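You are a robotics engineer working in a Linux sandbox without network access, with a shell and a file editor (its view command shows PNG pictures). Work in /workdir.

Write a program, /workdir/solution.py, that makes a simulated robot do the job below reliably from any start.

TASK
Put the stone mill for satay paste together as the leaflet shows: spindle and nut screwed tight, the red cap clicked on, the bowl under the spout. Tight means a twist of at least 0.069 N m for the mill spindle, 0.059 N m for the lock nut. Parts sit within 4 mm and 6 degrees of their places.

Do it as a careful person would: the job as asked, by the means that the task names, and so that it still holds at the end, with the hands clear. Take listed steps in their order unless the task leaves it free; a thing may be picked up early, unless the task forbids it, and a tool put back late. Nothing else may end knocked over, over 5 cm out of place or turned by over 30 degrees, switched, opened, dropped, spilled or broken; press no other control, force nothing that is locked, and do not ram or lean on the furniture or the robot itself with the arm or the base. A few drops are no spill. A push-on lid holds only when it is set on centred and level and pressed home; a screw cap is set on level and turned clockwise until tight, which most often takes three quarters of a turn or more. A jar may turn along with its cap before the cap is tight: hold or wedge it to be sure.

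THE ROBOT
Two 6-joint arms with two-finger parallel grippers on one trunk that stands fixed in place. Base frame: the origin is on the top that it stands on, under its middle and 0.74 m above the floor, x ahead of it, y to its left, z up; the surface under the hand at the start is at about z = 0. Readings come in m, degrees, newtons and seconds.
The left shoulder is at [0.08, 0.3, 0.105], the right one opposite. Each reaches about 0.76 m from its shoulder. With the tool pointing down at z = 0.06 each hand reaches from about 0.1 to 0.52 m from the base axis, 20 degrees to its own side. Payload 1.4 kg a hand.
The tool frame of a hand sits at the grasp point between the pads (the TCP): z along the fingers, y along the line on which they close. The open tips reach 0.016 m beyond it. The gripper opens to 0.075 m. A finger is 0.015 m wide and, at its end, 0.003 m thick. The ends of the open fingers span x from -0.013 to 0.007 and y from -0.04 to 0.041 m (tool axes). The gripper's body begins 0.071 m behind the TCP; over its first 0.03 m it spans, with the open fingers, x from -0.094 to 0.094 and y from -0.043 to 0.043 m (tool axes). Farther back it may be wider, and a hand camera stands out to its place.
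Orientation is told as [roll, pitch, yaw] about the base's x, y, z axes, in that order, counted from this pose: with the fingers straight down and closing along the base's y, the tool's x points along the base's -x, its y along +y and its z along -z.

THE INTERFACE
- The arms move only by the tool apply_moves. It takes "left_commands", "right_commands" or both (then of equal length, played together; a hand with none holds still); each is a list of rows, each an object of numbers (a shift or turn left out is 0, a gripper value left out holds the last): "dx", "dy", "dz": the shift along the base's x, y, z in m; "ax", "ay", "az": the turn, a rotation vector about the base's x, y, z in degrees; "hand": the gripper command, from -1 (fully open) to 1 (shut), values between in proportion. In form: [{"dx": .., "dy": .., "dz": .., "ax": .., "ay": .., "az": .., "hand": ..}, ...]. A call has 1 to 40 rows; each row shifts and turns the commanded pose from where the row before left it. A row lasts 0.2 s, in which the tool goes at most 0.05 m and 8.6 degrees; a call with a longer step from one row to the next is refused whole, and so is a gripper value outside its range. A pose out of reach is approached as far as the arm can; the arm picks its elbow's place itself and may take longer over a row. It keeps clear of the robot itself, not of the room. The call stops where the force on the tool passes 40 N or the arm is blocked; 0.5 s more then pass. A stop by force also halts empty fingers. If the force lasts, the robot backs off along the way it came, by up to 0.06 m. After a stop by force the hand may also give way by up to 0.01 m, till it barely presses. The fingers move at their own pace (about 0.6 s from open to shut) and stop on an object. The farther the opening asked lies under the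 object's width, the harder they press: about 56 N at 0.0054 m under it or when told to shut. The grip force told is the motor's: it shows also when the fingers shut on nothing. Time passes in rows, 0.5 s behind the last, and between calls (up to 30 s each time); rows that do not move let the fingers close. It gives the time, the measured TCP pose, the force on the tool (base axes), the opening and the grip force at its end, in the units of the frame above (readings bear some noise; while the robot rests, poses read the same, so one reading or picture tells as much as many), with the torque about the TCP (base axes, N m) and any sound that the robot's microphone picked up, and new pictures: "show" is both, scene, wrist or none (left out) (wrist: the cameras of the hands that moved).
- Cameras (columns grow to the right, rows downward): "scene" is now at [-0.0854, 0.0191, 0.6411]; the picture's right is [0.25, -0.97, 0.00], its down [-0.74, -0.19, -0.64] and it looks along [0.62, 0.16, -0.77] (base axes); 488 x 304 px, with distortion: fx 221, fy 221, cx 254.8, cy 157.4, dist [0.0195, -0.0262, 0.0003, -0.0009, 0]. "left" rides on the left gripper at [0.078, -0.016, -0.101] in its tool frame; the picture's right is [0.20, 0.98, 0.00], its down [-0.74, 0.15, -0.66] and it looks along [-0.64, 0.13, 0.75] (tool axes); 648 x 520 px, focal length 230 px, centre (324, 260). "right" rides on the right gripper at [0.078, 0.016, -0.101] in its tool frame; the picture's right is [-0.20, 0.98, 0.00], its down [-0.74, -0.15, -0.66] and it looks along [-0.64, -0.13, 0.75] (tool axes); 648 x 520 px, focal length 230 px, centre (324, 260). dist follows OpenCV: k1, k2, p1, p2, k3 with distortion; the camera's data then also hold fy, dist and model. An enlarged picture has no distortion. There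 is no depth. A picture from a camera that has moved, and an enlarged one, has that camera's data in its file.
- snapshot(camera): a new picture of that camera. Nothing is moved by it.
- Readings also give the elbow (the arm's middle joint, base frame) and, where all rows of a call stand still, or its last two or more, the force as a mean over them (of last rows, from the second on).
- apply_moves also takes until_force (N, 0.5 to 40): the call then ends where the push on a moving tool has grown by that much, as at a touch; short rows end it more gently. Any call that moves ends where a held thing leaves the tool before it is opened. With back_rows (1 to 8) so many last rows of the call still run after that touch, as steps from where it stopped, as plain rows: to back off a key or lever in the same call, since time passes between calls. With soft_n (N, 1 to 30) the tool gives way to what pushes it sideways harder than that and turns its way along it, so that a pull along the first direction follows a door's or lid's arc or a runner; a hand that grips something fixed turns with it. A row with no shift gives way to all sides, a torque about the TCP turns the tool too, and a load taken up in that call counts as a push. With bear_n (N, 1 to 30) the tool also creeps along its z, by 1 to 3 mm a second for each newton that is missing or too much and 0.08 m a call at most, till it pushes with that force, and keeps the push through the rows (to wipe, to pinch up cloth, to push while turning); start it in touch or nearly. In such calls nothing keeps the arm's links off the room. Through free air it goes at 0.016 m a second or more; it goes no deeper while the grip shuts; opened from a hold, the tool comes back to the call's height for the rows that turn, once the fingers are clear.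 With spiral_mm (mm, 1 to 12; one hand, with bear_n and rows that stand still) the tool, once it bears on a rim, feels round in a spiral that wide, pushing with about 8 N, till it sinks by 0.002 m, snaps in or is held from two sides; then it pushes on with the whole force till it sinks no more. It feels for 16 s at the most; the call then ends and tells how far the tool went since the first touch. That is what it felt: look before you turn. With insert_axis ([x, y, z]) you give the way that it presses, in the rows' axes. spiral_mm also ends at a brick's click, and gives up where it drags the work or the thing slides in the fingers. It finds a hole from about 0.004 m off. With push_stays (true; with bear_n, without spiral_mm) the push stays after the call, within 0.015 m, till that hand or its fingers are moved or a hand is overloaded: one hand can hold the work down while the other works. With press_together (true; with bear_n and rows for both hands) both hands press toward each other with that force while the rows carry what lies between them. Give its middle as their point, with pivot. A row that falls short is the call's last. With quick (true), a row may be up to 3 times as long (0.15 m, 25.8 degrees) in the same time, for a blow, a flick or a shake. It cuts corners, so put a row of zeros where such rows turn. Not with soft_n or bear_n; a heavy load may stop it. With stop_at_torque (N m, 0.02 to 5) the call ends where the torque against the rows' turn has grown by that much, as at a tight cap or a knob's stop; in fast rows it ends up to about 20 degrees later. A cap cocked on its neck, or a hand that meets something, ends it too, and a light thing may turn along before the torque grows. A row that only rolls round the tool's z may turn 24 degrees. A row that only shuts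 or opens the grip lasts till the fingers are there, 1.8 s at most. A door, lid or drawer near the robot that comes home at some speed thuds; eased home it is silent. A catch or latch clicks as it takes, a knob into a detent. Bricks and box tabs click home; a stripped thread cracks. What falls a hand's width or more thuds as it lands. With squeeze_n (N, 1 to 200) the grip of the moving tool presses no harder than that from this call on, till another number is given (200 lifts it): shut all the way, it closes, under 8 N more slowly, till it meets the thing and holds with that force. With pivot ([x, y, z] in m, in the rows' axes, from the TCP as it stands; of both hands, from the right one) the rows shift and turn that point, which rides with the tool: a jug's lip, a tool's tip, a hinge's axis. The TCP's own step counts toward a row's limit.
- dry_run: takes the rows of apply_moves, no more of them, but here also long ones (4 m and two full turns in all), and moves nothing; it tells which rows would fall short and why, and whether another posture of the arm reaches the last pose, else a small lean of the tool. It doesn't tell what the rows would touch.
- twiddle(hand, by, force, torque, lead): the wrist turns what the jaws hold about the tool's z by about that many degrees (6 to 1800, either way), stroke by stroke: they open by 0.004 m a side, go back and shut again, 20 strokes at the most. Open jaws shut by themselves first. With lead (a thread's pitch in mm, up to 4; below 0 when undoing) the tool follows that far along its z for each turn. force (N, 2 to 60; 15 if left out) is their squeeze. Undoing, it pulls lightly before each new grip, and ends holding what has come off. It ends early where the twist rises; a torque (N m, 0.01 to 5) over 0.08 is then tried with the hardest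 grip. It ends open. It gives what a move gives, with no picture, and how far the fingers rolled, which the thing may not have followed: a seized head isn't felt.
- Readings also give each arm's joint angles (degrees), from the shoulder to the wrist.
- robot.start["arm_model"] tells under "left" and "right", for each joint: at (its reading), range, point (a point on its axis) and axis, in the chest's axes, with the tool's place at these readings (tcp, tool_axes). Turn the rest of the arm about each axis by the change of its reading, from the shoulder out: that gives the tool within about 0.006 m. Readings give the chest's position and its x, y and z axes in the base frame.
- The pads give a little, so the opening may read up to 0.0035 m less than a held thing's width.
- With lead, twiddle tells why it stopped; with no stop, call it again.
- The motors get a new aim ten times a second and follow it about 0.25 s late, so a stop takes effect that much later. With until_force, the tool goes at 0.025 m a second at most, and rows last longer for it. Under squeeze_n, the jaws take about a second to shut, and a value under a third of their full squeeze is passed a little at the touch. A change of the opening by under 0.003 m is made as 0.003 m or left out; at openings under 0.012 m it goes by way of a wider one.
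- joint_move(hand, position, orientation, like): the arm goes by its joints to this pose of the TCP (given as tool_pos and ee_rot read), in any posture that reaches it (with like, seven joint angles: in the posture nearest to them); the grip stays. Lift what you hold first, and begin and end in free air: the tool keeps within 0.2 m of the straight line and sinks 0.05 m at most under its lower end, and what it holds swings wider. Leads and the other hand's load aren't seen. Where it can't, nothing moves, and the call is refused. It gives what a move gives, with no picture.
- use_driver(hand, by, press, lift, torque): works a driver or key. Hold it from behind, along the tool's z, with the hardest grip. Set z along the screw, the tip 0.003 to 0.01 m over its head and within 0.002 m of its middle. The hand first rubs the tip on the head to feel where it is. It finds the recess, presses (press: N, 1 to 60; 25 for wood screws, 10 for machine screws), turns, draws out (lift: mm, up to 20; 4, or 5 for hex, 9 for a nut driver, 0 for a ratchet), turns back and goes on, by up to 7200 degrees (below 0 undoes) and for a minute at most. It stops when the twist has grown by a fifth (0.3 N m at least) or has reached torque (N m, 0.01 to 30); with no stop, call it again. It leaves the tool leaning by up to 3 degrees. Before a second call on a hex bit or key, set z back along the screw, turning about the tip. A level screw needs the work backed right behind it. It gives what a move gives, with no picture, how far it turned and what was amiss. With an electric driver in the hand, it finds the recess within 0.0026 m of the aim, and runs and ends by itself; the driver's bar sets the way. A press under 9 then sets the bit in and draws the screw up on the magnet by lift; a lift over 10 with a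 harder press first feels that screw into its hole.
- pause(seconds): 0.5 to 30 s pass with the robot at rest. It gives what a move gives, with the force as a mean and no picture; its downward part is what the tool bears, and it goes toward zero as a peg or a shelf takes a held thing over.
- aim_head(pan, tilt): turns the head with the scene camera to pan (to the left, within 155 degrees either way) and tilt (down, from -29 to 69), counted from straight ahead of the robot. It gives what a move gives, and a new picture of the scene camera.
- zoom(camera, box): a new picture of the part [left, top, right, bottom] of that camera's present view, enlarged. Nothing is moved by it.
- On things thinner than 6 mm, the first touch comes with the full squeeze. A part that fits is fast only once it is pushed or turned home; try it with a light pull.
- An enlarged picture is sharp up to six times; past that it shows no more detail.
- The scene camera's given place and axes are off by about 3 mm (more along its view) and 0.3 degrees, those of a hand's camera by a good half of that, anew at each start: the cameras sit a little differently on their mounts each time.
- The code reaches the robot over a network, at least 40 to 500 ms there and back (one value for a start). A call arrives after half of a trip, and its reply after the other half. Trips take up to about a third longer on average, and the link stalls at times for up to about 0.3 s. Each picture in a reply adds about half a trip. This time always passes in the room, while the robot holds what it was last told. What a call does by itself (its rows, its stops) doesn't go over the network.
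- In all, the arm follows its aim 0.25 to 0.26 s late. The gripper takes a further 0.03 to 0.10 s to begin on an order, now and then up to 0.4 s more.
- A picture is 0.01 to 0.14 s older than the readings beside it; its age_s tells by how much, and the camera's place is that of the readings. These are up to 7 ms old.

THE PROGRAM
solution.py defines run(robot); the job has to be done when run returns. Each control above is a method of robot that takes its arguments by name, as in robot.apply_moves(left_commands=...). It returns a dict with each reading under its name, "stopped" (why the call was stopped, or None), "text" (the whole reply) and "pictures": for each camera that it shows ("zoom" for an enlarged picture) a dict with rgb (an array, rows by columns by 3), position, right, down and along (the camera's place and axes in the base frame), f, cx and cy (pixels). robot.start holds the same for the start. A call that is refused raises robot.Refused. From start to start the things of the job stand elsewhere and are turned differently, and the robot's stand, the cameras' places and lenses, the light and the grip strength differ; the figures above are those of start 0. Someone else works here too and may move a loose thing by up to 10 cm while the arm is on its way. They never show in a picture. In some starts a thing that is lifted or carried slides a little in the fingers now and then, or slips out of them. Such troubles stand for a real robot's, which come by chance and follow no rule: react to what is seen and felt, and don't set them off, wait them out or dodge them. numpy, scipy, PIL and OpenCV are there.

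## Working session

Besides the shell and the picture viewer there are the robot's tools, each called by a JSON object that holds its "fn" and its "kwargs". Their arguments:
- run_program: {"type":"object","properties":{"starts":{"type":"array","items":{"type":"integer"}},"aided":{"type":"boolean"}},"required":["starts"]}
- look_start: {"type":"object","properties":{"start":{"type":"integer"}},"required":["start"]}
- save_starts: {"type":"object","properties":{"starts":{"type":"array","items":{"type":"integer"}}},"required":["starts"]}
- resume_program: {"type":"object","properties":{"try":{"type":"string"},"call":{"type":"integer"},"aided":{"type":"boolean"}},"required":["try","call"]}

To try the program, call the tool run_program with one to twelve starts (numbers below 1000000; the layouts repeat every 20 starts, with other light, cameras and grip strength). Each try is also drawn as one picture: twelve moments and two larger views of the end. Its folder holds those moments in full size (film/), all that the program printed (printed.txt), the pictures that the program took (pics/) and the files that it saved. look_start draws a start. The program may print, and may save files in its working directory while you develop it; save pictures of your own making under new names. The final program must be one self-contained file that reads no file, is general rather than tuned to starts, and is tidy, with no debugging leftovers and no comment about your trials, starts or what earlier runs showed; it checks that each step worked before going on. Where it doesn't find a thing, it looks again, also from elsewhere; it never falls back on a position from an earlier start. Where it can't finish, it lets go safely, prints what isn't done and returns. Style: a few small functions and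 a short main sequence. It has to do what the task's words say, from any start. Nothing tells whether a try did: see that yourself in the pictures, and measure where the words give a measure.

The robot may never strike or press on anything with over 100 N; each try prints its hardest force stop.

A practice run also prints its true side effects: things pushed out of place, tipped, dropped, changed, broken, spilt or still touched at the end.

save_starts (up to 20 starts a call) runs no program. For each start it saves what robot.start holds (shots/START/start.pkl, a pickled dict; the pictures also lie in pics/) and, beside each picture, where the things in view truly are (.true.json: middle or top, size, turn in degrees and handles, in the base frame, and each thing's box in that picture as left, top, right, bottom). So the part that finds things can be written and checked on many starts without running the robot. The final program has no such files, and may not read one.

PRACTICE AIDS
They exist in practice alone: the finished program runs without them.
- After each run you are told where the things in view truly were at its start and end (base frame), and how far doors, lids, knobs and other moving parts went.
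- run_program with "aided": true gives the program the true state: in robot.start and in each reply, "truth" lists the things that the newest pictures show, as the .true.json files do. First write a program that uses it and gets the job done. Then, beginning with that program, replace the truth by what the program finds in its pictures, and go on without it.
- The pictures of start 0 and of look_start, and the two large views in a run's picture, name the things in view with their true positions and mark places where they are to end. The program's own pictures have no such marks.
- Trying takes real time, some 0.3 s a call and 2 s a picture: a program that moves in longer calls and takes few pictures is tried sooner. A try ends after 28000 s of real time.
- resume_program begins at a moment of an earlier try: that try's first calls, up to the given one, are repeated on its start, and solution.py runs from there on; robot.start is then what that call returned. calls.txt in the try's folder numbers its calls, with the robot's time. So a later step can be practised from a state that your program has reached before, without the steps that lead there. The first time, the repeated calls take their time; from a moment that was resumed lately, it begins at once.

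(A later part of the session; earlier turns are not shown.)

```bash
cd /workdir && cat src/5_shop.py && sed -n 1,215p src/6_skills.py
```

```text
# ---------------------------------------------------------------- the workplace

TABLE = np.mgrid[0.04:0.69:0.02, -0.64:0.65:0.02, 0:1].reshape(3, -1).T


class Shop:
    """The robot and all that stands around it."""

    def __init__(self, robot):
        self.robot, self.belief, self.random = robot, Belief(), np.random.default_rng(0)
        self.arms = [Arm(self, name) for name in ("left", "right")]
        self.lenses = robot.start["pictures"]
        self.neck = self.belief.fix(Body(), None, camera_pose(self.lenses["scene"]), np.zeros(6))
        self.head = self.belief.fix(Body("scene"), self.neck, self.neck.pose(), (3, 3, 4, 0.3, 0.3, 0.3))
        self.mill, self.board = Body("mill", MILL), Body("board", BOARD)
        self.parts = kit(self.mill)
        self.spindle, _, self.stone, self.crank, self.peg, _, self.nut, self.grip, self.cap, _, _ = self.parts

    def known(self):
        return [thing for thing in (self.mill, self.board, *self.parts) if thing.placed]

    def due(self, part):
        """Whether all that comes before a part is fitted."""
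        return all(map(Part.fitted, self.parts[:self.parts.index(part)]))

    def room(self, points, part=None):
        """How far points lie from all that a part could rest on. The spindle goes into the rack on the board."""
        room = points[..., 2]
        for thing in (self.board, self.mill, *filter(Part.fitted, self.parts)):
            blocks = thing.shape.blocks[:1 if part is self.spindle and thing is self.board else None]
            room = np.minimum(room, distances(put(inv(thing.pose()), points), blocks).min(0))
        return room

    def in_reach(self, places):
        """Whether places are within the part of the table that lies between the robot and the leaflet."""
        x, y, _ = put(inv(self.board.pose()), places).T
        return (y < np.where(np.abs(x) < 0.3, 0.2, 0.27)) & (np.abs(places[..., :2] - (0.36, 0)) < (0.33, 0.65)).all(-1)

    def ground(self):
        """Spots on all the surfaces within reach."""
        spots = np.concatenate([TABLE + (0, 0, z) for z in np.arange(0.002, 0.2, 0.008)])
        return spots[(self.room(spots) > 0) & (self.room(spots - (0, 0, 0.008)) <= 0) & self.in_reach(spots)]

    def turn_head(self, pan):
        picture = self.robot.aim_head(pan=pan, tilt=55)["pictures"]["scene"]
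        self.neck.local = camera_pose(picture)
        return View(picture, self.head)

    def panorama(self):
        """A sharp view of the whole table."""
        size = self.lenses["scene"]["rgb"].shape[1::-1]
        boxes = [size * np.array([(u, v), (u + 0.24, v + 0.24)]) for v in (0.23, 0.46, 0.69) for u in (0.035, 0.265, 0.495, 0.725)]
        tiles = [self.robot.zoom(camera="scene", box=box.ravel().astype(int).tolist())["pictures"]["zoom"] for box in boxes]
        return View(mosaic(self.robot.snapshot(camera="scene")["pictures"]["scene"], tiles), self.head)

    def picture(self, camera, points=None):
        """A new view; with points, enlarged on them."""
        if points is None:
            return View(self.robot.snapshot(camera=camera.name)["pictures"][camera.name], camera)
        lens = self.lenses[camera.name]
        size, local = np.array(lens["rgb"].shape[1::-1]), put(inv(camera.pose()), points)
        pixels = (local[:, :2] / local[:, 2:].clip(0.01) * lens["f"] + (lens["cx"], lens["cy"])).clip(0, size)
        box = (size * np.clip(1.2 * (np.ptp(pixels, axis=0) / size).max(), 0.2 if camera is self.head else 0.33, 0.8)).astype(int)
        corner = ((pixels.min(0) + pixels.max(0) - box) / 2).clip(0, size - box).astype(int)
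        return View(self.robot.zoom(camera=camera.name, box=np.r_[corner, corner + box].tolist())["pictures"]["zoom"], camera)

    def screens(self, view, body):
        """The triangles of all that may hide a body."""
        others = [(thing.shape, thing.pose()) for thing in self.known() if thing is not body]
        others += [(join(CARRIAGE, fingers(arm.opening, 0.5 if view.camera is arm.camera else 3)), arm.hand.pose())
                   for arm in self.arms if arm.hand is not body]
        others += [(LIMB, arm.parent.pose() @ frame) for arm in self.arms for frame in links(arm.q + arm.offsets)[1:3]]
        return [put(T, shape.triangles) for shape, T in others if view.shows(view.pixels(T, shape.points[::9])).any()]

    def measure(self, view, body, least=0.38):
        """Whether a body shows about where it is thought to be; if so, the belief is corrected."""
        return self.belief.measure(view, body, self.screens(view, body), least) >= least

    def clearances(self, arm, centres, radii, ignore=()):
        """How far sets of balls on an arm keep from each block of the surroundings, with the blocks as the first axis."""
        y = -arm.side * 0.3
        robot = np.array([(-0.07, -0.07, 0, 0.07, 0.07, 0.7, 0.07), (-0.01, -0.37, 0, 0.13, -0.23, 0.15, 0.07), (-0.01, 0.23, 0, 0.13, 0.37, 0.15, 0.07),
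                          (-0.1, y - 0.07, 0, 0.15, y + 0.07, 0.5, 0), (0.1, y - 0.1, 0.27, 0.42, y + 0.1, 0.55, 0), (-2, -2, -1, 2, 2, 0, 0)])
        solids = [(np.eye(4), robot)]
        if self.board.placed:
            solids += [(self.board.pose() @ pose((0, 0.195, 0), about(0, -35 * DEG)), np.array([(-0.35, 0, 0, 0.35, 0.2, 0.4, 0)])),
                       (self.board.pose(), np.array([(-1, -1, 0, -0.6, 1, 1, 0)]))]
        solids += [(thing.pose(), thing.shape.blocks) for thing in self.known() if thing is not arm.held and thing not in ignore]
        gaps = []
        for T, blocks in solids:
            local = put(inv(T), centres).astype("f4")
            near = (distances(local, [np.r_[blocks[:, :3].min(0), blocks[:, 3:6].max(0), 0]])[0] - radii < 0.04)
            apart = np.full((len(blocks), *near.shape), 0.04, "f4")
            apart[:, near] = distances(local[near], blocks) - np.broadcast_to(radii, near.shape)[near]
            gaps.append(apart.min(-1))
        return np.concatenate(gaps)

    def awkwardness(self, arm, hands, opening, lift, ignore=()):
        """A cost for each pose of the hand, the way down to it and its camera's line of sight: infinite where it cannot be."""
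        _, distinct, same = np.unique(np.round(hands.reshape(-1, 16) * 2000 + 0.123), axis=0, return_index=True, return_inverse=True)
        poses = hands.reshape(-1, 4, 4)[distinct]
        q = arm.solve(raised(poses, np.c_[[0, lift]]))
        cost = arm.strain(q).mean(0) + np.where(np.abs(poses[:, 2, 1]) < 0.2, 20 * poses[:, 2, 1] ** 2, np.inf)
        free = np.isfinite(cost)
        if free.any():
            gaps = self.clearances(arm, *arm.balls(q[:, free], opening), ignore).min(1)
            cost[free] += np.where(gaps.min(0) > -0.3 * MM, 2 * ((1 - gaps / 0.012).clip(0) ** 2).sum(0), np.inf)
            sight = np.linspace(put(raised(poses[free], 0.3 * lift), arm.camera.local[:3, 3]), put(poses[free], PINCH), 21, axis=1)[:, 2:16]
            cost[free] += 2 * (1 - self.clearances(arm, sight, np.zeros(14), ignore).min(0) / 0.008).clip(0, 1)
        return cost[same.ravel()].reshape(hands.shape[:-2])


# ---------------------------------------------------------------- choosing how to hold

SPINS = np.arange(-180, 180, 10) * DEG
LEANS = np.arange(-180, 180, 7.5) * DEG


def grasps(part):
    """Poses of the hand on a part, in its frame."""
    return pose(part.hold, aim(SPINS[:, None], LEANS).reshape(-1, 3, 3)) @ pose(-PINCH)


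def hover(part):
    return max(0.05, part.height - part.hold[2] + 0.025)


def span(part):
    return min(WIDEST, part.width + 0.022)


def placing(shop, arm, part, seat, options, out=0.0):
    """The cost of putting a part in a seat, for each of its spins there and each of these grasps."""
    lift = (seat.hover() - seat.pose())[2, 3] - out
    cost = shop.awkwardness(arm, raised(seat.pose(SPINS), out)[:, None] @ options, part.width + 0.012, lift, [part])
    return cost + (part.keyed and seat is part.seat) * (np.abs(SPINS) + 0.7 * (SPINS != 0))[:, None]


def blindness(arm, part, options):
    """For each grasp, a cost for how much of the part's foot the hand's camera cannot see."""
    points, camera = put(inv(options), 0.012 * about(2, SPINS[::6])[:, :, 0]).reshape(-1, 3), arm.camera.local
    lost = hidden(points, camera[:3, 3], join(CARRIAGE, fingers(part.width, 2)).triangles) | (unit(put(inv(camera), points))[:, 2] < 0.72)
    return 8 * lost.reshape(-1, 6).mean(1) ** 3


def staleness(arm, part, hands):
    """A cost for poses of the hand that are like those in which a part has been gripped in vain."""
    return sum(np.exp(4 * (hands[..., :3, :3] * T[:3, :3]).sum((-1, -2)) - 12) for other, T in part.tried if other is arm)


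def choose(choices):
    """Of choices that begin with a cost, an arm and a pose of its hand: the cheapest that the robot allows."""
    return next((choice for choice in sorted(choices, key=first)[:60] if choice[0] < np.inf and choice[1].allows(choice[2])), None)


def plan(shop, part, start, seat):
    """The cost, arm and pose of the hand for the best way to take a part from a pose to a seat."""
    options, choices = grasps(part), []
    for arm in shop.arms:
        sag = (part is shop.stone) * 20 * max(0, np.linalg.norm((start - arm.foot)[:3, 3]) - 0.45)
        taking = shop.awkwardness(arm, start @ options, span(part), hover(part)) + staleness(arm, part, start @ options) + sag
        free = np.isfinite(taking)
        if free.any():
            costs = taking[free] + blindness(arm, part, options[free]) + placing(shop, arm, part, seat, options[free]).min(0)
            choices += zip(costs, repeat(arm), start @ options[free])
    return choose(choices) or (np.inf, None, None)


def rests(shop, part):
    """Seats on free spots of the board: upright, and for a turned part also lying in various directions."""
    spots = np.mgrid[-300:301:20, -130:131:20, 9:10].reshape(3, -1).T
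    disc = np.mgrid[-1:1:13j, -1:1:13j, 0:1].reshape(3, -1).T
    disc = disc[np.linalg.norm(disc, axis=1) <= 1] * (0.1 if part is shop.crank else 0.045 + part.width / 2) + (0, 0, 3 * MM)
    places = put(shop.board.pose(), spots * MM)
    crowded = (shop.clearances(shop.arms[0], places[:, None] + disc, np.zeros(len(disc)), [part]) < 2 * MM).sum(0)
    seats, radius = [], np.abs(part.shape.points[:, 1]).max() / MM
    for arm in shop.arms:
        spot = spots[np.argmin(crowded + np.linalg.norm(places - (0.3, arm.side * 0.12, 0), axis=1))]
        if part.height < 2.1 * part.width or part.keyed:
            seats.append(Seat(shop.board, spot, 4, 5))
        if part.height > part.width / 2 and not part.keyed:
            turns = about(2, SPINS[::3]) @ about(1, 90 * DEG)
            seats += [Seat(shop.board, spot + (0, 0, radius) - turn @ part.hold / MM, 4, 5, turn=turn) for turn in turns]
    return seats


def relay(shop, part):
    """A rest by way of which a part that lies badly gets to its seat."""
    def cost(rest):
        there = plan(shop, part, part.pose(), rest)[0]
        return there + min(20, plan(shop, part, rest.pose(), part.seat)[0]) if np.isfinite(there) else there

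    return min(rests(shop, part), key=cost)


def sweep(shop, arm, part, hand):
    """The longest clockwise run of poses round a part's axis, from a pose of the hand on it, that the arm makes with ease."""
    hands = part.pose() @ pose(turn=about(2, np.arange(150, -151, -7.5) * DEG)) @ inv(part.pose()) @ hand
    cost = shop.awkwardness(arm, hands, part.width + 0.012, 0.02, [part])
    easy = cost < cost.min() + 0.6
    runs = np.cumsum(~easy)
    return hands[easy & (runs == np.bincount(runs[easy], minlength=1).argmax())], cost.min()


# ---------------------------------------------------------------- looking

def corners(*bodies):
    return np.concatenate([put(body.pose(), body.shape.points[::7]) for body in bodies])


def calibrate(shop, arm):
    """Learn where the fingers are for the camera, and the joints' offsets, from a few looks at the mill."""
    middle = shop.mill.pose()[:3, 3]
    toward = np.arctan2(*(middle - arm.foot[:3, 3])[1::-1])
    for turn, lean, back, height in ((0, 40, 0.12, 0.13), (35, 25, 0.08, 0.09), (-35, 30, 0.06, 0.09)):
        heading = toward + turn * DEG
        arm.travel(arm.bend(pose(middle + (-back * np.cos(heading), -back * np.sin(heading), height), aim(heading, lean * DEG))))
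        bearings(shop, arm)
        shop.measure(shop.picture(arm.camera, put(arm.hand.pose(), [(0, -0.05, 0.02), (0, 0.05, -0.03)])), arm.hand)
    arm.travel(arm.rest)


def bearings(shop, arm):
    """Pin a hand's camera down by a wide look at the mill and the board."""
    view = shop.picture(arm.camera)
    for body in (shop.mill, shop.board):
        shop.measure(view, body)
    return view


def track(shop, view, body, spread, frame=None):
    """Measure a body; where it does not show, allow that it has moved by the spread, and measure again."""
    if shop.measure(view, body):
        return True
    doubt = shop.belief.doubt.copy()
    shop.belief.loosen(body, spread, frame)
    if not shop.measure(view, body, 0.5):
        shop.belief.doubt = doubt
        return False
    return True


def stir(shop, spin=2):
    """Allow that a touch has turned the stone or the crank, or has tipped the crank over the stone's edge."""
    shop.belief.loosen(shop.mill, (0.4, 0.4, 0, 0, 0, 0.2))
    for part in (shop.stone, shop.crank):
        if part.fitted():
            shop.belief.loosen(part, (0.2, 0.2, 0, 0, 0, spin))
    if shop.crank.fitted():
        shop.belief.loosen(shop.crank, (0, 0, 0, 0.4, 1 if shop.nut.fitted() else 3, 0), shop.crank.pose() @ pose((25.8 * MM, 0, 0)))


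def by_holes(shop, view, T, least):
    """The stone's pose, turned so that its two unlike holes lie where the view shows them."""
    screens = [put(T, shop.stone.shape.triangles), *shop.screens(view, shop.stone)]
    doubt = np.diag((0.4, 0.4, 0.2, 0.1, 0.1, 4) * UNITS) ** 2
    fits = [fit(view, HOLES, turned, turned, doubt, screens) for turned in T @ pose(turn=about(2, np.arange(0, 360, 5) * DEG))]
    weight, best = max((((f.score - 0.3) * f.count, f) for f in fits), key=first)
    say('HOLES', view.camera.name, '%.2f' % best.score, best.count, '%.0f' % (gap(T, best.pose)[5] / DEG))
    return best.pose if weight > least else T


def inspect(shop, camera, part):
    """Look at a part that has been put down, and at the stone and the crank on the spindle."""
    turning = [other for other in (shop.stone, shop.crank) if other.fitted()]
    view = shop.picture(camera, corners(part, *turning))
    stir(shop, 2)
    shop.measure(view, shop.mill)
    if turning == [shop.stone] and shop.measure(view, shop.stone):
        shop.belief.fix(shop.stone, shop.spindle, by_holes(shop, view, shop.stone.pose(), 10), (0.4, 0.4, 0.4, 0.5, 0.5, 3))
    seen = {other: track(shop, view, other, (0, 0, 0, 0, 0, 25)) for other in turning}
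    return seen[part] if part in seen else shop.measure(view, part)


def watch(shop, arm, part, seat):
    """See how a held part sits in the fingers and over a seat, through the hand's camera and the head's."""
    if not holds(arm, part):
        raise Trouble("it slipped out of the fingers")
    pinch = arm.hand.pose() @ pose(PINCH)
    shop.belief.loosen(part, (1, 0.1, 1, 0.1, 2, 0.1), pinch)
    shop.belief.loosen(part, (0, 0, 0, 0, 0, 2 * part.keyed), part.pose() @ pose(part.hold))
    points = np.r_[corners(part), put(seat.pose(0, seat.entry), np.r_[np.eye(3), -np.eye(3)] * 0.02)]
    bearings(shop, arm)
    near, far = shop.picture(arm.camera, points), shop.picture(shop.head, points)
    seen = any(track(shop, near, part, spread, pinch) for spread in ((6, 0, 6, 0, 15, 0), (12, 0, 12, 8, 25, 8)))
    shop.measure(far, shop.mill)
    if seat.host is shop.crank and not (shop.measure(near, shop.crank) | track(shop, far, shop.crank, (0, 0, 0, 0, 2, 15))):
        raise Trouble("the crank is not where it was")
    for view in (near, far) if seat.host not in (shop.crank, shop.board) else ():
        shop.measure(view, seat.host)
    if not shop.measure(far, part) | seen and seat.host is not shop.board:
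        raise Trouble("it does not show in the fingers")


# ---------------------------------------------------------------- handling

def holds(arm, part):
    return abs(arm.opening - part.width + 1.5 * MM) < 3.5 * MM


def approach(shop, arm, part, grasp):
    """Bring the open fingers round a part, looking at it on the way."""
    arm.open(span(part))
    expected = part.pose() @ grasp
    arm.travel(arm.bend(raised(expected, hover(part))))
    bearings(shop, arm)
    if part.fitted():
        stir(shop, 1)
    for height, must_show in ((0.4 * hover(part), True), (0, True), (0, False)):
        seen = shop.measure(shop.picture(arm.camera, corners(part)), part)
        goal = part.pose() @ grasp
        if must_show and not seen or (np.abs(gap(expected, goal) / UNITS) > 12).any():
            raise Trouble("it does not lie as it did")
        arm.settle(arm.bend(raised(goal, height)) if height else goal, 2 * MM if height else 0.9 * MM)


def grab(arm, part, squeeze):
    arm.shut(squeeze)
    if not holds(arm, part):
        raise Trouble("the fingers missed it")


def take(shop, arm, part, grasp):
    """Pick a part up. The fingers centre it and square it between them."""
    approach(shop, arm, part, grasp)
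    grab(arm, part, part.squeeze)
    T = inv(arm.hand.pose()) @ part.pose()
```

```bash
cd /workdir && sed -n 216,403p src/6_skills.py && cat src/8_main.py
```

```text
    up = unit(T[:3, 2] * (1, 0, 1))
    side = unit(np.cross(up, T[:3, 0]))
    T = pose(put(T, part.hold) * (1, 0, 1), np.c_[np.cross(side, up), side, up]) @ pose(-part.hold)
    lift = hover(part) + part.fitted() * part.seat.entry
    shop.belief.fix(part, arm.hand, arm.hand.pose() @ T, (0.7, 0.25, 0.7, 0.4, 1.5, 0.4), arm.hand.pose() @ pose(PINCH))
    arm.held = part
    arm.settle(raised(arm.hand.pose(), lift), 8 * MM)


def best_spin(shop, arm, part, seat):
    cost = placing(shop, arm, part, seat, inv(part.local)[None], 4 * MM)[:, 0]
    if not np.isfinite(cost.min()):
        raise Trouble("it lies badly in the fingers")
    return SPINS[cost.argmin()]


def feed(arm, part, seat, spin, aside):
    """Feed a held part into a seat, till it stalls with the command some way ahead or is down to the stop."""
    out, push = seat.out(part), 0
    for _ in range(50):
        step = 3 * MM if out > seat.entry - 19 * MM or push > 8 * MM else np.clip(0.6 * out, 4 * MM, 12 * MM)
        goal = seat.pose(spin, max(out - step, seat.stop - 1.5 * MM))
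        if arm.follow(arm.solve(pose(aside) @ goal @ inv(part.local)), 3 * MM)["stopped"]:
            break
        before, out, push = out, seat.out(part), -arm.pressure() @ seat.outward()
        say('feed', out / MM, -arm.pressure() @ seat.outward() / MM, gap(pose(aside) @ seat.pose(spin, out), part.pose()) / UNITS)
        if out < seat.stop or push > (12 if before - out < 1 * MM else 22) * MM:
            break


def caught(shop, arm, part):
    """Give a held part a first stroke on its thread, and tell by a light pull whether the thread has taken it."""
    path = arm.solve(sweep(shop, arm, part, arm.hand.pose())[0])
    arm.follow(path[np.abs(path - arm.q).sum(1).argmin()::-1])
    arm.follow(path, stop_at_torque=0.12)
    arm.relax()
    before = part.seat.out(part)
    arm.follow(arm.solve(raised(arm.hand.pose(), 16 * MM)), 5 * MM)
    say('pull', before / MM, part.seat.out(part) / MM)
    return part.seat.out(part) < before + 7 * MM


def insert(shop, arm, part, seat, spin):
    """Line a held part up over a seat and feed it in. Where it sticks, draw it back and try again a little aside."""
    def over(height):
        return pose(aside + (0, 0, height)) @ seat.pose(spin, seat.entry) @ inv(part.local)

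    for attempt in range(8):
        aside = about(2, 2.4 * attempt)[:, 0] * 0.8 * MM * np.sqrt(max(0, attempt - 1))
        watch(shop, arm, part, seat)
        arm.settle(over(0.012), 1 * MM)
        for height in (0.007, 0.002):
            watch(shop, arm, part, seat)
            for rest in (0.0025, 0):
                arm.follow(arm.solve(over(height + rest)))
                say('down', gap(over(height + rest), arm.hand.pose()) / UNITS)
        truth(shop, part)
        arm.tare()
        feed(arm, part, seat, spin, aside)
        stir(shop, 3 * (seat.host is shop.crank))
        watch(shop, arm, part, seat)
        truth(shop, part)
        if "snap" in arm.heard or seat.out(part) < seat.home and (seat is not part.seat or not part.screwed or caught(shop, arm, part)):
            return
        say('STUCK', part.name, seat.out(part) / MM)
        arm.relax()
        arm.settle(pose(seat.outward() * (seat.entry - seat.out(part) + 0.008)) @ arm.hand.pose(), 3 * MM)
        stir(shop, 3 * (seat.host is shop.crank))
        spin = seat.spin(part) if part.screwed else spin
    raise Trouble("it does not go in")


def withdraw(shop, arm, part):
    """Let go of a part, and see that it has stayed where it was put."""
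    arm.lift_off(hover(part))
    stir(shop, 2)
    bearings(shop, arm)
    seen = inspect(shop, arm.camera, part)
    arm.travel(arm.rest)
    if not inspect(shop, shop.head, part) | seen:
        raise Trouble("it is not where it was left")
    for other in shop.parts:
        if other is part or other.keyed and other.fitted(): truth(shop, other)


def click(arm, cap):
    """Press the held cap down on its pin, and tell whether it has snapped on."""
    while "snap" not in arm.heard and -arm.pressure()[2] < 0.09 and np.linalg.norm((cap.pose() - cap.seat.pose())[:3, 3]) < 9 * MM:
        reply = arm.follow([arm.solve(cap.seat.pose(cap.seat.spin(cap), cap.seat.out(cap) - 6 * MM) @ inv(cap.local))] * 3, 3 * MM)
        say('press', cap.seat.out(cap) / MM, arm.pressure() / MM, reply.get("heard"), gap(cap.seat.pose(cap.seat.spin(cap)), cap.pose()) / UNITS)
        if reply["stopped"]:
            break
    return "snap" in arm.heard


def set_down(shop, arm, part, seat):
    """Carry a held part to a seat, and leave it there."""
    spin = best_spin(shop, arm, part, seat)
    arm.travel(seat.hover(spin) @ inv(part.local))
    for stage in seat.stages:
        insert(shop, arm, part, stage, spin)
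    if seat is shop.cap.seat:
        part.fast = click(arm, part)
    out = seat.out(part) if part.screwed else 0
    shop.belief.fix(part, seat.host, seat.pose(seat.spin(part), out), (0.5, 0.5, 2, 1.5, 1.5, 2 * part.keyed))
    withdraw(shop, arm, part)


def carry(shop, part):
    """Take a part to its seat, by way of a rest where no one grasp serves for both ends."""
    seat = None
    while seat is not part.seat:
        seat = part.seat if plan(shop, part, part.pose(), part.seat)[0] < 8 else relay(shop, part)
        cost, arm, hand = plan(shop, part, part.pose(), seat)
        if not arm:
            raise Trouble("there is no way to hold it")
        say('PLAN', part.name, arm.name, 'cost %.1f' % cost, 'lean %.0f' % (np.arccos(-hand[:3, 2] @ part.pose()[:3, 2]) / DEG), arm.solve(hand) / DEG, 'seat' if seat is part.seat else 'REST')
        part.tried.append((arm, hand))
        take(shop, arm, part, inv(part.pose()) @ hand)
        set_down(shop, arm, part, seat)


def tighten(shop, part):
    """Turn a part down its thread, stroke by stroke, till the twist has stopped two strokes running."""
    pinch, choices = put(part.pose(), part.hold), []
    for arm in shop.arms:
        heading = np.arctan2(*(pinch - arm.foot[:3, 3])[1::-1])
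        choices += [(*sweep(shop, arm, part, pose(pinch, aim(heading, lean * DEG)) @ pose(-PINCH)), arm) for lean in range(25, 75, 5)]
    hands, _, arm = max(choices, key=lambda choice: len(choice[0]) - 6 * choice[1])
    stroke, stops = inv(part.pose()) @ hands, 0
    say('TIGHTEN', arm.name, len(hands), 'lean %.0f' % (np.arccos(-hands[0, 2, 2]) / DEG))
    approach(shop, arm, part, stroke[0])
    for count in range(1, 60):
        grab(arm, part, part.squeeze)
        stops = stops + 1 if "torque" in str(arm.follow(arm.solve(part.pose() @ stroke[1:]), stop_at_torque=0.12)["stopped"]) else 0
        if stops == 2:
            break
        arm.relax()
        arm.open(part.width + 0.012)
        part.nudge(np.eye(6)[2] * (stops == 0) * -PITCH * len(stroke) / 48)
        path = arm.solve(part.pose() @ stroke)
        arm.follow(path[np.abs(path - arm.q).sum(1).argmin()::-1])
        if count % 5 == 0:
            shop.belief.loosen(part, (0, 0, 1, 0, 0, 0))
            bearings(shop, arm)
            shop.measure(shop.picture(arm.camera, corners(part)), part)
            truth(shop, part)
        arm.settle(part.pose() @ stroke[0], 1.5 * MM)
    shop.belief.loosen(part, (0, 0, 1, 0, 0, 0))
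    withdraw(shop, arm, part)
    if stops < 2 or abs(part.seat.out(part)) > 2.5 * MM:
        raise Trouble("it is not tight")
    shop.belief.fix(part, part.seat.host, part.seat.pose(), (0.15, 0.15, 0.2, 0.15, 0.15, 0))
    part.fast = True


def swing(shop, part, handle):
    """Turn the stone or the crank on the spindle, by a handle, toward the spout: as far as one grasp gets it."""
    seat, spin = part.seat, part.seat.spin(part)
    spins = np.linspace(spin, 0, 2 + int(abs(spin) / (7.5 * DEG)))
    options, choices = grasps(handle), []
    hands = seat.pose(spins)[:, None] @ inv(part.pose()) @ handle.pose() @ options
    for arm in shop.arms:
        worst = np.maximum.accumulate(shop.awkwardness(arm, hands, span(handle), hover(handle), [part]))
        cost = worst + 2 * np.abs(spins)[:, None] + (spins != 0)[:, None]
        end, best = np.unravel_index(np.argmin(cost), cost.shape)
        choices.append((cost.min(), arm, end, options[best]))
    _, arm, end, grasp = min(choices, key=lambda choice: choice[0])
    say('SWING', part.name, arm.name, spin / DEG, spins[end] / DEG)
    approach(shop, arm, handle, grasp)
    grab(arm, handle, 20)
    turns = seat.pose(np.linspace(seat.spin(part), spins[end], end + 2)) @ inv(seat.pose(seat.spin(part)))
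    hands = turns @ arm.hand.pose()
    arm.follow(arm.solve(hands), 0.01)
    arm.settle(hands[-1], 1 * MM)
    part.local = inv(seat.host.pose()) @ turns[-1] @ part.pose()
    stir(shop, 2)
    withdraw(shop, arm, handle)


def align(shop, part, handle, within):
    for _ in range(6):
        if abs(part.seat.spin(part)) < within:
            return
        swing(shop, part, handle)
    raise Trouble("it does not stay turned toward the spout")


# ---------------------------------------------------------------- the job

def prepare(shop):
    survey(shop)
    for arm in shop.arms:
        calibrate(shop, arm)


def install(shop, part):
    """Do one step of the leaflet, or what is left of it."""
    if not part.fitted():
        locate(shop, part)
    loose = part.seat.out(part) > (part.seat.home if part.screwed else 4.5 * MM) or part is shop.cap
    if not part.fitted() or loose and not part.fast:
        carry(shop, part)
    if part.screwed and not part.fast:
        tighten(shop, part)
    if part is shop.cap and not part.fast:
        raise Trouble("it has not clicked on")
    if part.keyed:
        align(shop, part, part, (3 if part is shop.stone else 7) * DEG)
    if shop.cap.fast:
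        align(shop, shop.crank, shop.grip, 1.5 * DEG)
    if part.seat.out(part) > 4.5 * MM:
        raise Trouble("it does not sit in its place")


def recheck(shop, part):
    """See that a part is still in its seat, and put it back if it is not."""
    if part.fitted() and not inspect(shop, shop.head, part):
        part.forget()
    install(shop, part)


def clear_hands(shop):
    """Put down what a hand still holds, and bring both hands to rest."""
    for arm in shop.arms:
        part = arm.held
        if part and "snap" in arm.heard:
            part.fast = shop.belief.fix(part, part.seat.host, part.seat.pose(), np.ones(6)).placed
        elif part and holds(arm, part):
            arm.relax()
            arm.follow(arm.solve(arm.bend(raised(arm.hand.pose(), 0.05))), 0.012)
            set_down(shop, arm, part, min(rests(shop, part), key=lambda seat: placing(shop, arm, part, seat, inv(part.local)[None], 4 * MM).min()))
        elif part:
            part.forget()
        if arm.pinching or np.linalg.norm(gap(arm.hand.pose(), arm.rest)[:3]) > 0.05:
            arm.lift_off(0.05)
            arm.travel(arm.rest)


def review(shop, part):
    """After trouble, see where the mill is and how its stone and crank are turned, and trust nothing about the part."""
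    find_mill(shop)
    stir(shop, 5)
    inspect(shop, shop.head, shop.mill)
    if not part.fast:
        part.forget()


def persist(shop, step, *part, tries=8):
    """Do a step; after any trouble, clear the hands, look again and go on from there."""
    for attempt in range(tries):
        try:
            clear_hands(shop)
            if attempt and part:
                review(shop, *part)
            step(shop, *part)
            return True
        except (Trouble, shop.robot.Refused, ValueError) as trouble:
            tell(*(p.name + ":" for p in part), trouble)
            if not isinstance(trouble, Trouble): say(traceback.format_exc()[-900:])
    return False


def let_go(shop):
    """Give up safely: what a hand holds is lowered till it touches, and left there."""
    for arm in shop.arms:
        if arm.held:
            arm.command([{"dz": -0.008}] * 35, until_force=10)
            arm.tare()
        arm.lift_off(0.08)


def run(robot):
    shop = Shop(robot)
    steps = [(prepare,), *[(install, part) for part in shop.parts], *[(recheck, part) for part in (shop.peg, *shop.parts[-2:])]]
    for step in steps:
        if not persist(shop, *step):
            let_go(shop)
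            print("Not done:", ", ".join(part.name for part in shop.parts if part in step or not part.fitted()))
            return
    print("The mill is put together.")
```

```bash
cd /workdir && cat src/7_find.py && cat dev/hooks.py dev/t7.py dev/off.py
```

```text
# ---------------------------------------------------------------- finding things

Match = namedtuple("Match", "weight score pose")
NO_MATCH, TILTS = Match(-np.inf, 0.0, None), (0, 18, 45, 72, 92, 180)


def orientations(tilts, step, keyed):
    """Orientations at these tilts, about a step apart; a keyed thing's differ in their spin as well."""
    return np.concatenate([about(2, np.arange(0, 360, step / (keyed or abs(np.sin(tilt * DEG)) + 1e-3)) * DEG) @ about(0, tilt * DEG) for tilt in tilts])


def middle(shape):
    return (shape.points.min(0) + shape.points.max(0)) / 2


def off_colour(view, part, tints):
    """A penalty for colours that are not the part's."""
    tint = np.array(TINTS[part.name])
    slack = np.array((0.3, 0.05, 0.06)) + 0.2 * np.abs(tint)
    return 0.07 * np.log1p((((tints - view.camera.wood - tint) / slack) ** 2).sum(-1) ** 2 / 2)


def stretches(view, T, pixels):
    """For points on an outline, the share that each has in its stretch of 3 mm."""
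    _, same, counts = np.unique(pixels * np.linalg.norm(view.eye(T)) / view.f // (3 * MM), axis=0, return_inverse=True, return_counts=True)
    return 1 / counts[same.ravel()]


def weigh(T, shares, score):
    """The weight of a match: how well it agrees, over what length, and less for a thing that does not stand upright."""
    return (score - 0.05 * (T[2, 2] < 0.99) - 0.05 * (T[2, 2] < -0.5)) * shares.sum()


def near(spots, place, reach):
    return np.linalg.norm(spots[:, :2] - place[:2], axis=1) < reach


def scan(view, thing, turns, spots):
    """Poses of a thing in these orientations, resting about these spots, at which it meets many edges: the best first."""
    shape, eye, stride, height = thing.shape, view.camera.pose()[:3, 3], 1 + int(view.f > 500), np.median(spots[:, 2])
    half, centre = int(0.07 * view.f / stride), middle(shape)
    maps = view.edge_maps(stride + 1)[:, ::stride, ::stride]
    maps = np.array([np.pad(np.where(view.open[::stride, ::stride], m - 0.5 * cv2.blur(m, (15, 15)), 0.35), 2 * half) for m in maps])
    tints = np.pad(view.logs[::stride, ::stride] @ TINT, ((2 * half,) * 2, (2 * half,) * 2, (0, 0)))
    hope = maps.max(0) > 0.36
    if thing.name in TINTS:
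        hope &= cv2.erode(off_colour(view, thing, cv2.blur(tints, (3, 3))), np.ones((7, 7))) < 0.08

    def placed(pixel, turn):
        ray, level = view.ray(pixel), height - ((shape.points - centre) @ turn[2]).min()
        return pose(eye + ray * (level - eye[2]) / min(ray[2], -0.01) - turn @ centre, turn)

    def mean(layers, pixels):
        origins = ((pixels / stride).round().astype(int) + half).clip(0, view.size // stride + 2 * half)
        return sum(layer[v:v + 2 * half, u:u + 2 * half] for layer, (u, v) in zip(layers, origins)) / len(origins)

    def best_in(cell, turn):
        T = placed(cell * stride, turn)
        index = contour(shape, view.eye(T))
        pixels, normals, _ = view.trace(shape, T, index[::1 + len(index) // 90])
        votes = mean([maps[d] for d in directions(normals)], pixels)
        if thing.name in TINTS:
            votes -= off_colour(view, thing, mean(repeat(tints), view.pixels(T, skin(shape, view.eye(T), count=16))))
        v, u = np.unravel_index(votes.argmax(), votes.shape)
        return weigh(T, stretches(view, T, view.pixels(T, shape.points[index])), votes.max() - 0.25), placed((cell + (u, v) - half) * stride, turn)

    found = []
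    for u, v in np.mgrid[half:maps.shape[2] - 3 * half:2 * half, half:maps.shape[1] - 3 * half:2 * half].reshape(2, -1).T:
        if hope[v + half:v + 3 * half, u + half:u + 3 * half].sum() > 10 and near(spots, put(placed((u * stride, v * stride), turns[0]), centre), 0.08).any():
            best = [pair for pair in (best_in(np.array((u, v)), turn) for turn in turns) if near(spots, put(pair[1], centre), 0.03).any()]
            found += best[:1] + sorted(best[1:], key=first)[-3:]
    return [T for _, T in sorted(found, key=first, reverse=True)]


def supported(shop, view, part, T):
    """The pose, if there is one, at which a part is in its seat or lies on something, and looks as it does at pose T."""
    ray = unit(put(T, middle(part.shape)) - view.camera.pose()[:3, 3])
    poses = pose(np.arange(50, -60, -1.5)[:, None] * MM * ray) @ T
    misses = part.seat.miss(poses)
    if shop.due(part) and misses.min() < 3 * MM:
        return [poses[misses.argmin()]]
    points = put(poses, part.shape.points[::1 + len(part.shape.points) // 40])
    first_free = np.argmax(shop.room(points, part).min(1) > -1 * MM)
    return [poses[first_free]] if first_free and shop.in_reach(points[first_free, points[0, :, 2].argmin()]) else []


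def judge(view, part, T, screens):
    """Fit a part to a view from a pose, and see how well it agrees: in its outline, in the worst direction too, and in colour."""
    tilt = 0.5 if T[2, 2] > 0.999 and not part.keyed else 8
    root = adjoint(pose(middle(part.shape))) * (5, 5, 4, tilt, tilt, 8) * UNITS
    slack = max(1.5, 0.7 * MM * view.f / np.linalg.norm(view.eye(T)))
    for reaches in ((8, 5.5, 4, 2.7), (3.3, 2, 1.3)):
        T = fit(view, part.shape, T, T, root @ root.T, screens, np.multiply(reaches, slack)).pose
    index = view.outline(part.shape, T, screens)
    tints = view.tints(T, skin(part.shape, view.eye(T), [put(inv(T), screen) for screen in screens]))
    if len(tints) < 6 or len(index) < 12:
        return NO_MATCH
    pixels, normals, _ = view.trace(part.shape, T, index)
    offset, clear = view.edges_near(pixels, normals, 1.3 * slack)
    shares, agreement = stretches(view, T, pixels), clear * np.exp(-(offset / slack) ** 2)
    worst = np.linalg.eigvals(np.linalg.solve(normals.T * shares @ normals + 0.2 * np.eye(2), normals.T * shares * agreement @ normals)).real.min()
    score = (np.average(agreement, weights=shares) + worst) / 2 - off_colour(view, part, tints.mean(0))
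    return Match(weigh(T, shares, score - 0.3), score, T)


def likeliest(shop, view, part, starts):
    """The best match of a part from these poses."""
    screens = shop.screens(view, part)
    matches = [judge(view, part, T, screens) for start in starts for T in supported(shop, view, part, start)]
    return max(matches, key=first, default=NO_MATCH)


def twins(part, T):
    """A pose, and the others about the same middle that a part could be mistaken for."""
    turns = T[:3, :3] @ about(2 if part.keyed else 0, (0, np.pi))
    turns = turns if part.keyed else np.r_[turns, orientations(TILTS, 25, False)]
    shifts = pose(np.outer((-12, -8, -4, 4, 8, 12), (0, 0, MM)))
    return np.r_[pose(put(T, middle(part.shape)), turns) @ pose(-middle(part.shape)), T @ shifts, [part.pose()]]


def adopt(shop, view, part, T):
    """Settle how a part lies that shows at about this pose. If it matches well, take it into the belief."""
    match = likeliest(shop, view, part, twins(part, T))
    say('MATCH', view.camera.name, part.name, '%.2f %.0f' % (match.score, match.weight))
    if match.score < 0.5 or match.weight < (4 if view.camera is shop.head else 8):
        return False
    tilt = 4 if match.pose[2, 2] > 0.99 else 12
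    host = part.seat.host if shop.due(part) and part.seat.miss(match.pose) < 3 * MM else None
    T = by_holes(shop, view, match.pose, 0) if part is shop.stone else match.pose
    shop.belief.fix(part, host, T, (*[2 if host else 12] * 2, 7, tilt, tilt, 12), pose(put(T, middle(part.shape))))
    shop.measure(view, part)
    view.wipe(part.shape, part.pose(), shop.screens(view, part))
    say('FOUND', part.name, '%.2f %.0f' % (match.score, match.weight), put(part.pose(), middle(part.shape)) / MM, 'tilt %.0f' % (np.arccos(part.pose()[2, 2]) / DEG), host and 'in seat')
    return True


def spot(shop, view, part, spots):
    """The best match of a part about these spots, or in its seat."""
    turns = orientations((0, 105, -105), 10, True) if part is shop.crank else orientations(TILTS[:1 if part.keyed else None], 20, False)
    levels = spots[:, 2] // 0.06
    starts = [T for level in set(levels) for T in scan(view, part, turns, spots[levels == level])[:8 if level else 50]]
    if shop.due(part) and near(spots, part.seat.pose()[:3, 3], 0.05).any():
        starts += [T @ pose(turn=turn) for T in part.seat.way_in(3 if part.keyed else 16) for turn in about(2, SPINS[::1 if part.keyed else 99])]
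    return likeliest(shop, view, part, starts + [part.pose()])


def discover(shop, view, parts):
    """Search a view for these parts, and take the clearest matches first."""
    spots = shop.ground()
    for match, part in sorted(((spot(shop, view, part, spots), part) for part in parts), key=lambda pair: -pair[0].score):
        if match.score > 0.4:
            adopt(shop, view, part, match.pose)


def clean(shop, view):
    """Make a view ready for a search: wipe the edges of all that is known."""
    for thing in shop.known():
        view.wipe(thing.shape, thing.pose(), shop.screens(view, thing))
    return view


def balance(shop, view):
    """Note how the board's wood looks to a camera."""
    T, points = shop.board.pose(), np.mgrid[-0.38:0.38:40j, -0.15:0.15:16j, BOARD_TOP:1:1j].reshape(3, -1).T
    tints = view.tints(T, points[~hidden(put(T, points), view.camera.pose()[:3, 3], np.concatenate(shop.screens(view, shop.board)))])
    view.camera.wood = np.median(tints, 0) if len(tints) > 20 else shop.head.wood


def find_mill(shop):
    """See that the mill is about where it was, or else turn the head till it shows."""
    def there():
        return track(shop, shop.picture(shop.head, corners(shop.mill)), shop.mill, (8, 8, 0, 0, 0, 5))

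    if shop.mill.placed and there():
        return
    doubt = np.diag((10, 10, 0.3, 0.05, 0.05, 5) * UNITS) ** 2
    for pan in (0, 25, -25):
        view = shop.turn_head(pan)
        starts = scan(view, shop.mill, orientations([0], 6, True), TABLE + (0, 0, BOARD_TOP))[:30]
        for best in sorted((fit(view, MILL, T, T, doubt) for T in starts), key=lambda f: -f.score)[:2]:
            shop.belief.fix(shop.mill, None, best.pose, (6, 6, 0.3, 0.05, 0.05, 3))
            say('MILL', '%.2f' % best.score, best.pose[:3, 3] / MM)
            if there():
                return
    raise Trouble("the mill is nowhere to be seen")


def survey(shop):
    """Look over the whole table with the head, and find the mill, its board and all loose parts afresh."""
    loose = [part for part in shop.parts if not part.fitted()]
    for part in loose:
        part.forget()
    find_mill(shop)
    view = shop.panorama()
    if not shop.board.placed:
        shop.belief.fix(shop.board, None, shop.mill.pose() @ pose((0.04, -0.04, -MILL_TOP)), (15, 15, 0.3, 0.05, 0.05, 3))
    if not shop.measure(view, shop.board):
        shop.board.forget()
        raise Trouble("the board is not under the mill")
    shop.measure(view, shop.mill)
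    balance(shop, view)
    discover(shop, clean(shop, view), loose)
    return view


def lookout(shop, part, spots):
    """Bring a hand's camera to where it sees most of these spots, from another side than the head. Tell which it sees."""
    heading, lean, back = shop.random.uniform((-np.pi, -35 * DEG, 0.11), (np.pi, 35 * DEG, 0.15), (400, 3)).T
    spots, choices = spots + (0, 0, 0.008), [(0, None, None, np.zeros(len(spots), bool))]
    hands = pose(shop.random.choice(spots, len(back)), aim(heading, lean)) @ pose(np.outer(back, (0, 0, -1)))
    screens = np.concatenate([put(thing.pose(), thing.shape.triangles) for thing in shop.known() if thing is not part])
    for arm in shop.arms:
        cost = shop.awkwardness(arm, hands, WIDEST, 0.01)
        for k in np.flatnonzero(cost < 0.8)[:40]:
            camera = hands[k] @ arm.camera.local
            rays = spots - camera[:3, 3]
            seen = (unit(rays) @ camera[:3, 2] > 0.72) & (np.linalg.norm(rays, axis=1) < 0.33) & (unit(rays)[:, 2] < -0.5)
            seen[seen] = ~hidden(spots[seen], camera[:3, 3], np.r_[screens, put(hands[k], join(CARRIAGE, fingers(arm.opening, 4)).triangles)])
            parallax = np.linalg.norm(np.cross(unit(rays), unit(spots - shop.head.pose()[:3, 3])), axis=1)
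            choices.append(((0.7 + parallax.clip(0, 0.7))[seen].sum() * (1 - 0.3 * cost[k]), arm, hands[k], seen))
    _, arm, hand, seen = max(choices, key=first)
    if arm:
        arm.travel(hand)
    return arm, seen


def search(shop, part, spots, looks):
    """Look over these spots with the hands' cameras till a part shows."""
    while looks and len(spots):
        arm, seen = lookout(shop, part, spots)
        part.forget()
        if not arm:
            break
        view = bearings(shop, arm)
        balance(shop, view)
        match = spot(shop, clean(shop, view), part, spots[seen])
        say('LOOK', part.name, arm.name, seen.sum(), len(seen), '%.2f %.0f' % (match.score, match.weight))
        if match.score > 0.35:
            adopt(shop, clean(shop, shop.picture(arm.camera, put(match.pose, part.shape.points))), part, match.pose)
        arm.travel(arm.rest)
        if part.placed:
            shop.measure(shop.picture(shop.head, corners(part)), part)
            truth(shop, part)
            return True
        spots, looks = spots[~seen], looks - 1
    return False


def locate(shop, part):
    """See from close by how a part lies: where it was, where the head sees its like, where the head cannot see, or anywhere."""
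    def confirmed():
        return part.placed and search(shop, part, spots[near(spots, put(part.pose(), middle(part.shape)), 0.035)], 1)

    spots = shop.ground()
    if confirmed():
        return
    view = survey(shop)
    for _ in range(3):
        if confirmed():
            return
        discover(shop, view, [part])
    part.forget()
    blind = hidden(spots + (0, 0, 0.008), shop.head.pose()[:3, 3], np.concatenate(shop.screens(view, part)))
    if not (search(shop, part, spots[blind], 5) or search(shop, part, spots, 12)):
        raise Trouble("it is nowhere to be seen")




# ================= dev hooks
import pickle, time, os, traceback
np.set_printoptions(precision=2, suppress=True, linewidth=200)
class Logged:
    def __init__(self, robot):
        self._r, self.start, self.n, self.truth, self.clock, self.log = robot, robot.start, 0, {}, 0, open('log.txt', 'w')
        self.obs = open('obs.pkl', 'wb'); self.tape = open('tape.pkl', 'wb'); pickle.dump(robot.start, self.tape)
        self.Refused = robot.Refused; self.keep(robot.start)
    def keep(self, r):
        for t in r.get('truth', []): self.truth[t['name']] = t
    def __getattr__(self, name):
        if name.startswith('_'): raise AttributeError(name)
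        def call(**kw):
            r = getattr(self._r, name)(**kw); self.n += 1; self.keep(r); self.clock = r.get('clock', self.clock); self.last = r
            pickle.dump((name, kw, r), self.tape); self.tape.flush()
            if name == 'apply_moves':
                h = 'left' if 'left_commands' in kw else 'right'; rows = kw[h + '_commands']
                extra = [l for l in r['text'].split('\n') if not l.startswith(('clock', 'left_', 'right_', 'chest', 'head pan', 'left joints', 'right joints', 'truth', 'true'))]
                say('  mv', h[0], len(rows), np.array([sum(x.get(k, 0) for x in rows) for k in ('dx', 'dy', 'dz')]) * 1e3, {k: v for k, v in kw.items() if 'commands' not in k} or '',
                    'p', np.array(r[h + '_tool_pos']) * 1e3, 'F', r[h + '_contact_force'], 'Mz', r[h + '_moment'][2], 'o %.1f' % (r[h + '_opening'] * 1e3), r[h + '_gripper_force'], ' | '.join(extra)[:400])
            return r
        return call
DEV = {}
def say(*a):
    R = DEV['robot']; print('%d %.0fs' % (R.n, R.clock), *a, file=R.log, flush=True)
def tell(*a):
    say(*a); print(*a)
_measure = Belief.measure
def measure_logged(self, view, body, screens=(), least=0.45):
    before = inv(view.camera.pose()) @ body.pose(); s = _measure(self, view, body, screens, least); T = body.pose()
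    g = gap(before, inv(view.camera.pose()) @ T) / UNITS
    say('see', view.camera.name, 'f%.0f' % view.f, body.name, '%.2f' % s, g, 'MISS' if s < least else '')
    if not hasattr(view, 'im'): view.im = (255 * (view.rgb / 255) ** .7).astype('u1'); view.n = DEV['robot'].n
    for u in view.pixels(T, body.shape.points[view.outline(body.shape, T, screens)]):
        cv2.circle(view.im, tuple(int(x) for x in np.round(u * 16)), 13, (0, 255, 0) if s >= least else (255, 0, 255), -1, cv2.LINE_AA, 4)
    C = inv(view.camera.pose())
    if body.name not in ('mill', 'board', 'fingers'): pickle.dump((view.n, body.name, s, C @ T, [put(C, x).astype('f4') for x in screens], view.camera.pose()), DEV['robot'].obs); DEV['robot'].obs.flush()
    cv2.imwrite('ov_%04d.jpg' % view.n, (view.im if view.camera.name == 'scene' else view.im[::-1, ::-1])[..., ::-1])
    return s
Belief.measure = measure_logged
def save(shop, tag, *extra):
    R = shop.robot; shop.robot = None; lenses = shop.lenses
    names = {k: v for k, v in globals().items() if isinstance(v, type)}
    def enc(o):
        return o
    import copyreg, io
    class P(pickle.Pickler):
        def persistent_id(self, o):
            if isinstance(o, type) and names.get(o.__name__) is o and o.__name__ in ('Shop', 'Arm', 'Body', 'Part', 'Belief', 'Shape', 'View', 'Seat'): return o.__name__
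    P(open('state_%s.pkl' % tag, 'wb')).dump((R.n + DEV.get('n0', 0), shop, extra)); shop.robot = R
    say('SAVED', tag, 'call', R.n + DEV.get('n0', 0))
def load(robot, path):
    class U(pickle.Unpickler):
        def persistent_load(self, name): return globals()[name]
    n, shop, extra = U(open(path, 'rb')).load(); shop.robot = robot; DEV['n0'] = n
    for p, q in zip(shop.parts, kit(shop.mill)):
        for k, v in vars(q).items():
            if k == 'seat':
                for st in v.stages: st.host = {t.name: t for t in [shop.mill, *shop.parts]}[st.host.name]
            if k not in STATE: setattr(p, k, v)
        pass
    for a in shop.arms: a.heard = ''
    return (shop, *extra)
STATE = ('parent', 'local', 'fast', 'placed')
NAMES = {'spindle': 'mill spindle', 'brass ring': 'brass bearing ring', 'upper stone': 'upper millstone', 'red cap': 'grip cap', 'bowl': 'small blue bowl'}
final_run = globals().get('run')
def run(robot):
    DEV['robot'] = robot = Logged(robot)
    try: trial(robot)
    except Exception: tell(traceback.format_exc()[-700:])
def truth(shop, part):
    t = shop.robot.truth.get(NAMES.get(part.name, part.name)); c = put(part.pose(), (.045 * (part.name == 'crank arm'), 0, part.height / 2))
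    if t: say('TRUTH', part.name, t['centre'], t['yaw'], t['tilt'], 'belief', c * 1e3, 'out %.1f spin %.1f' % (part.seat.out(part) / MM, part.seat.spin(part) / DEG))
_install = install
def install(shop, part):
    if time.process_time() > 1300: raise SystemError('out of dev time')
    if not part.fitted() and not hasattr(part, 'saved'): part.saved = 1; save(shop, 'p%d' % shop.parts.index(part))
    _install(shop, part)
persist.__kwdefaults__['tries'] = 5
def trial(robot): final_run(robot); tell('END', robot.clock, robot.n, 'cpu %.0f' % time.process_time())
from d2 import *
exec(open('/workdir/dev/hooks.py').read().split('def run(')[0].replace('Belief.measure = measure_logged',''))
import time
def say(*a): pass
class Still:
    def __init__(s,start): s.start=start
def truth_shop(s):
    """a shop with the parts of layout s at their true places (tilts ignored)"""
    start=pickle.load(open(f'/workdir/shots/{s}/start.pkl','rb')); shop=Shop(Still(start)); t=survey_data(s)[1]; Z=about(2,-90*DEG)
    shop.belief.fix(shop.mill,None,pose(np.array(t['stone mill base']['centre'])+[0,.045,.045],Z),np.ones(6))
    shop.belief.fix(shop.board,None,pose((*t['stone mill board']['centre'][:2],0),Z),np.ones(6))
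    for p in shop.parts:
        x=t.get(NAMES.get(p.name,p.name))
        if x: shop.belief.fix(p,None,pose((*x['centre'][:2],x['centre'][2]-p.height/2),about(2,x['yaw']*DEG))@pose((-.045*(p.name=='crank arm'),0,0)),np.ones(6))
    return shop,t
def seated(shop,p): shop.belief.fix(p,p.seat.host,p.seat.pose(),np.ones(6))
def tape(run):
    f=open(f'/workdir/runs/{run}/tape.pkl','rb'); s=pickle.load(f); L=[]
    while 1:
        try: L.append(pickle.load(f))
        except EOFError: return s,L
def observations(run):
    s,L=tape(run); f=open(f'/workdir/runs/{run}/obs.pkl','rb'); O=[]
    while 1:
        try: n,name,sc,T,scr,C=pickle.load(f)
        except EOFError: return O
        p=list(L[n-1][2]['pictures'].values())[0]; O.append(dict(n=n,name=name,score=sc,T=C@T,screens=[put(C,x) for x in scr],pic=p,C=C,cam=L[n-1][1].get('camera')))
def OV(o): return View(o['pic'],fixed(o['C']))
def state(run,tag):
    return load(Still(None),f'/workdir/runs/{run}/state_{tag}.pkl')[0]
def at(run,n):
    """the shop just before call n+1 of a run, by replaying its tape with its own program"""
    import os,re
    run=run.replace('_','_start') if 'start' not in run else run; path=f'/workdir/data/state_at_{run}_{n}.pkl'
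    if not os.path.exists(path):
        class Stop(BaseException): pass
        G={'__name__':'sol'}; cwd=os.getcwd(); os.chdir('/tmp'); exec(compile(open(f'/workdir/runs/{run}/solution.py').read(),'sol','exec'),G)
        k,n0=[(int(m[1]),int(m[2])) for m in re.finditer(r'SAVED p(\d+) call (\d+)',open(f'/workdir/runs/{run}/log.txt').read()) if int(m[2])<=n][-1]
        f=open(f'/workdir/runs/{run}/tape.pkl','rb'); start=pickle.load(f)
        class R:
            Refused=KeyError; n=0; truth={}; clock=0; log=open('/dev/null','w'); obs=open('/dev/null','wb')
            def nxt(s):
                if s.n>=n: raise Stop
                s.n+=1; return pickle.load(f)[2]
            def __getattr__(s,k): return lambda **kw: s.nxt()
        r=R(); r.start=start; G['DEV']['robot']=r; G['Belief'].measure=G['_measure']; G['tell']=G['say']
        shop,=G['load'](r,f'/workdir/runs/{run}/state_p{k}.pkl'); G['DEV']['n0']=0
        while r.n<n0: r.nxt()
        try:
            for p in shop.parts[k:]: G['persist'](shop,G['_install'],p)
            for p in (shop.peg,*shop.parts[-2:]): G['persist'](shop,G['recheck'],p)
        except Stop: pass
        os.chdir('/workdir/data'); G['save'](shop,f'at_{run}_{n}'); os.chdir(cwd)
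    return load(Still(None),path)[0]
```

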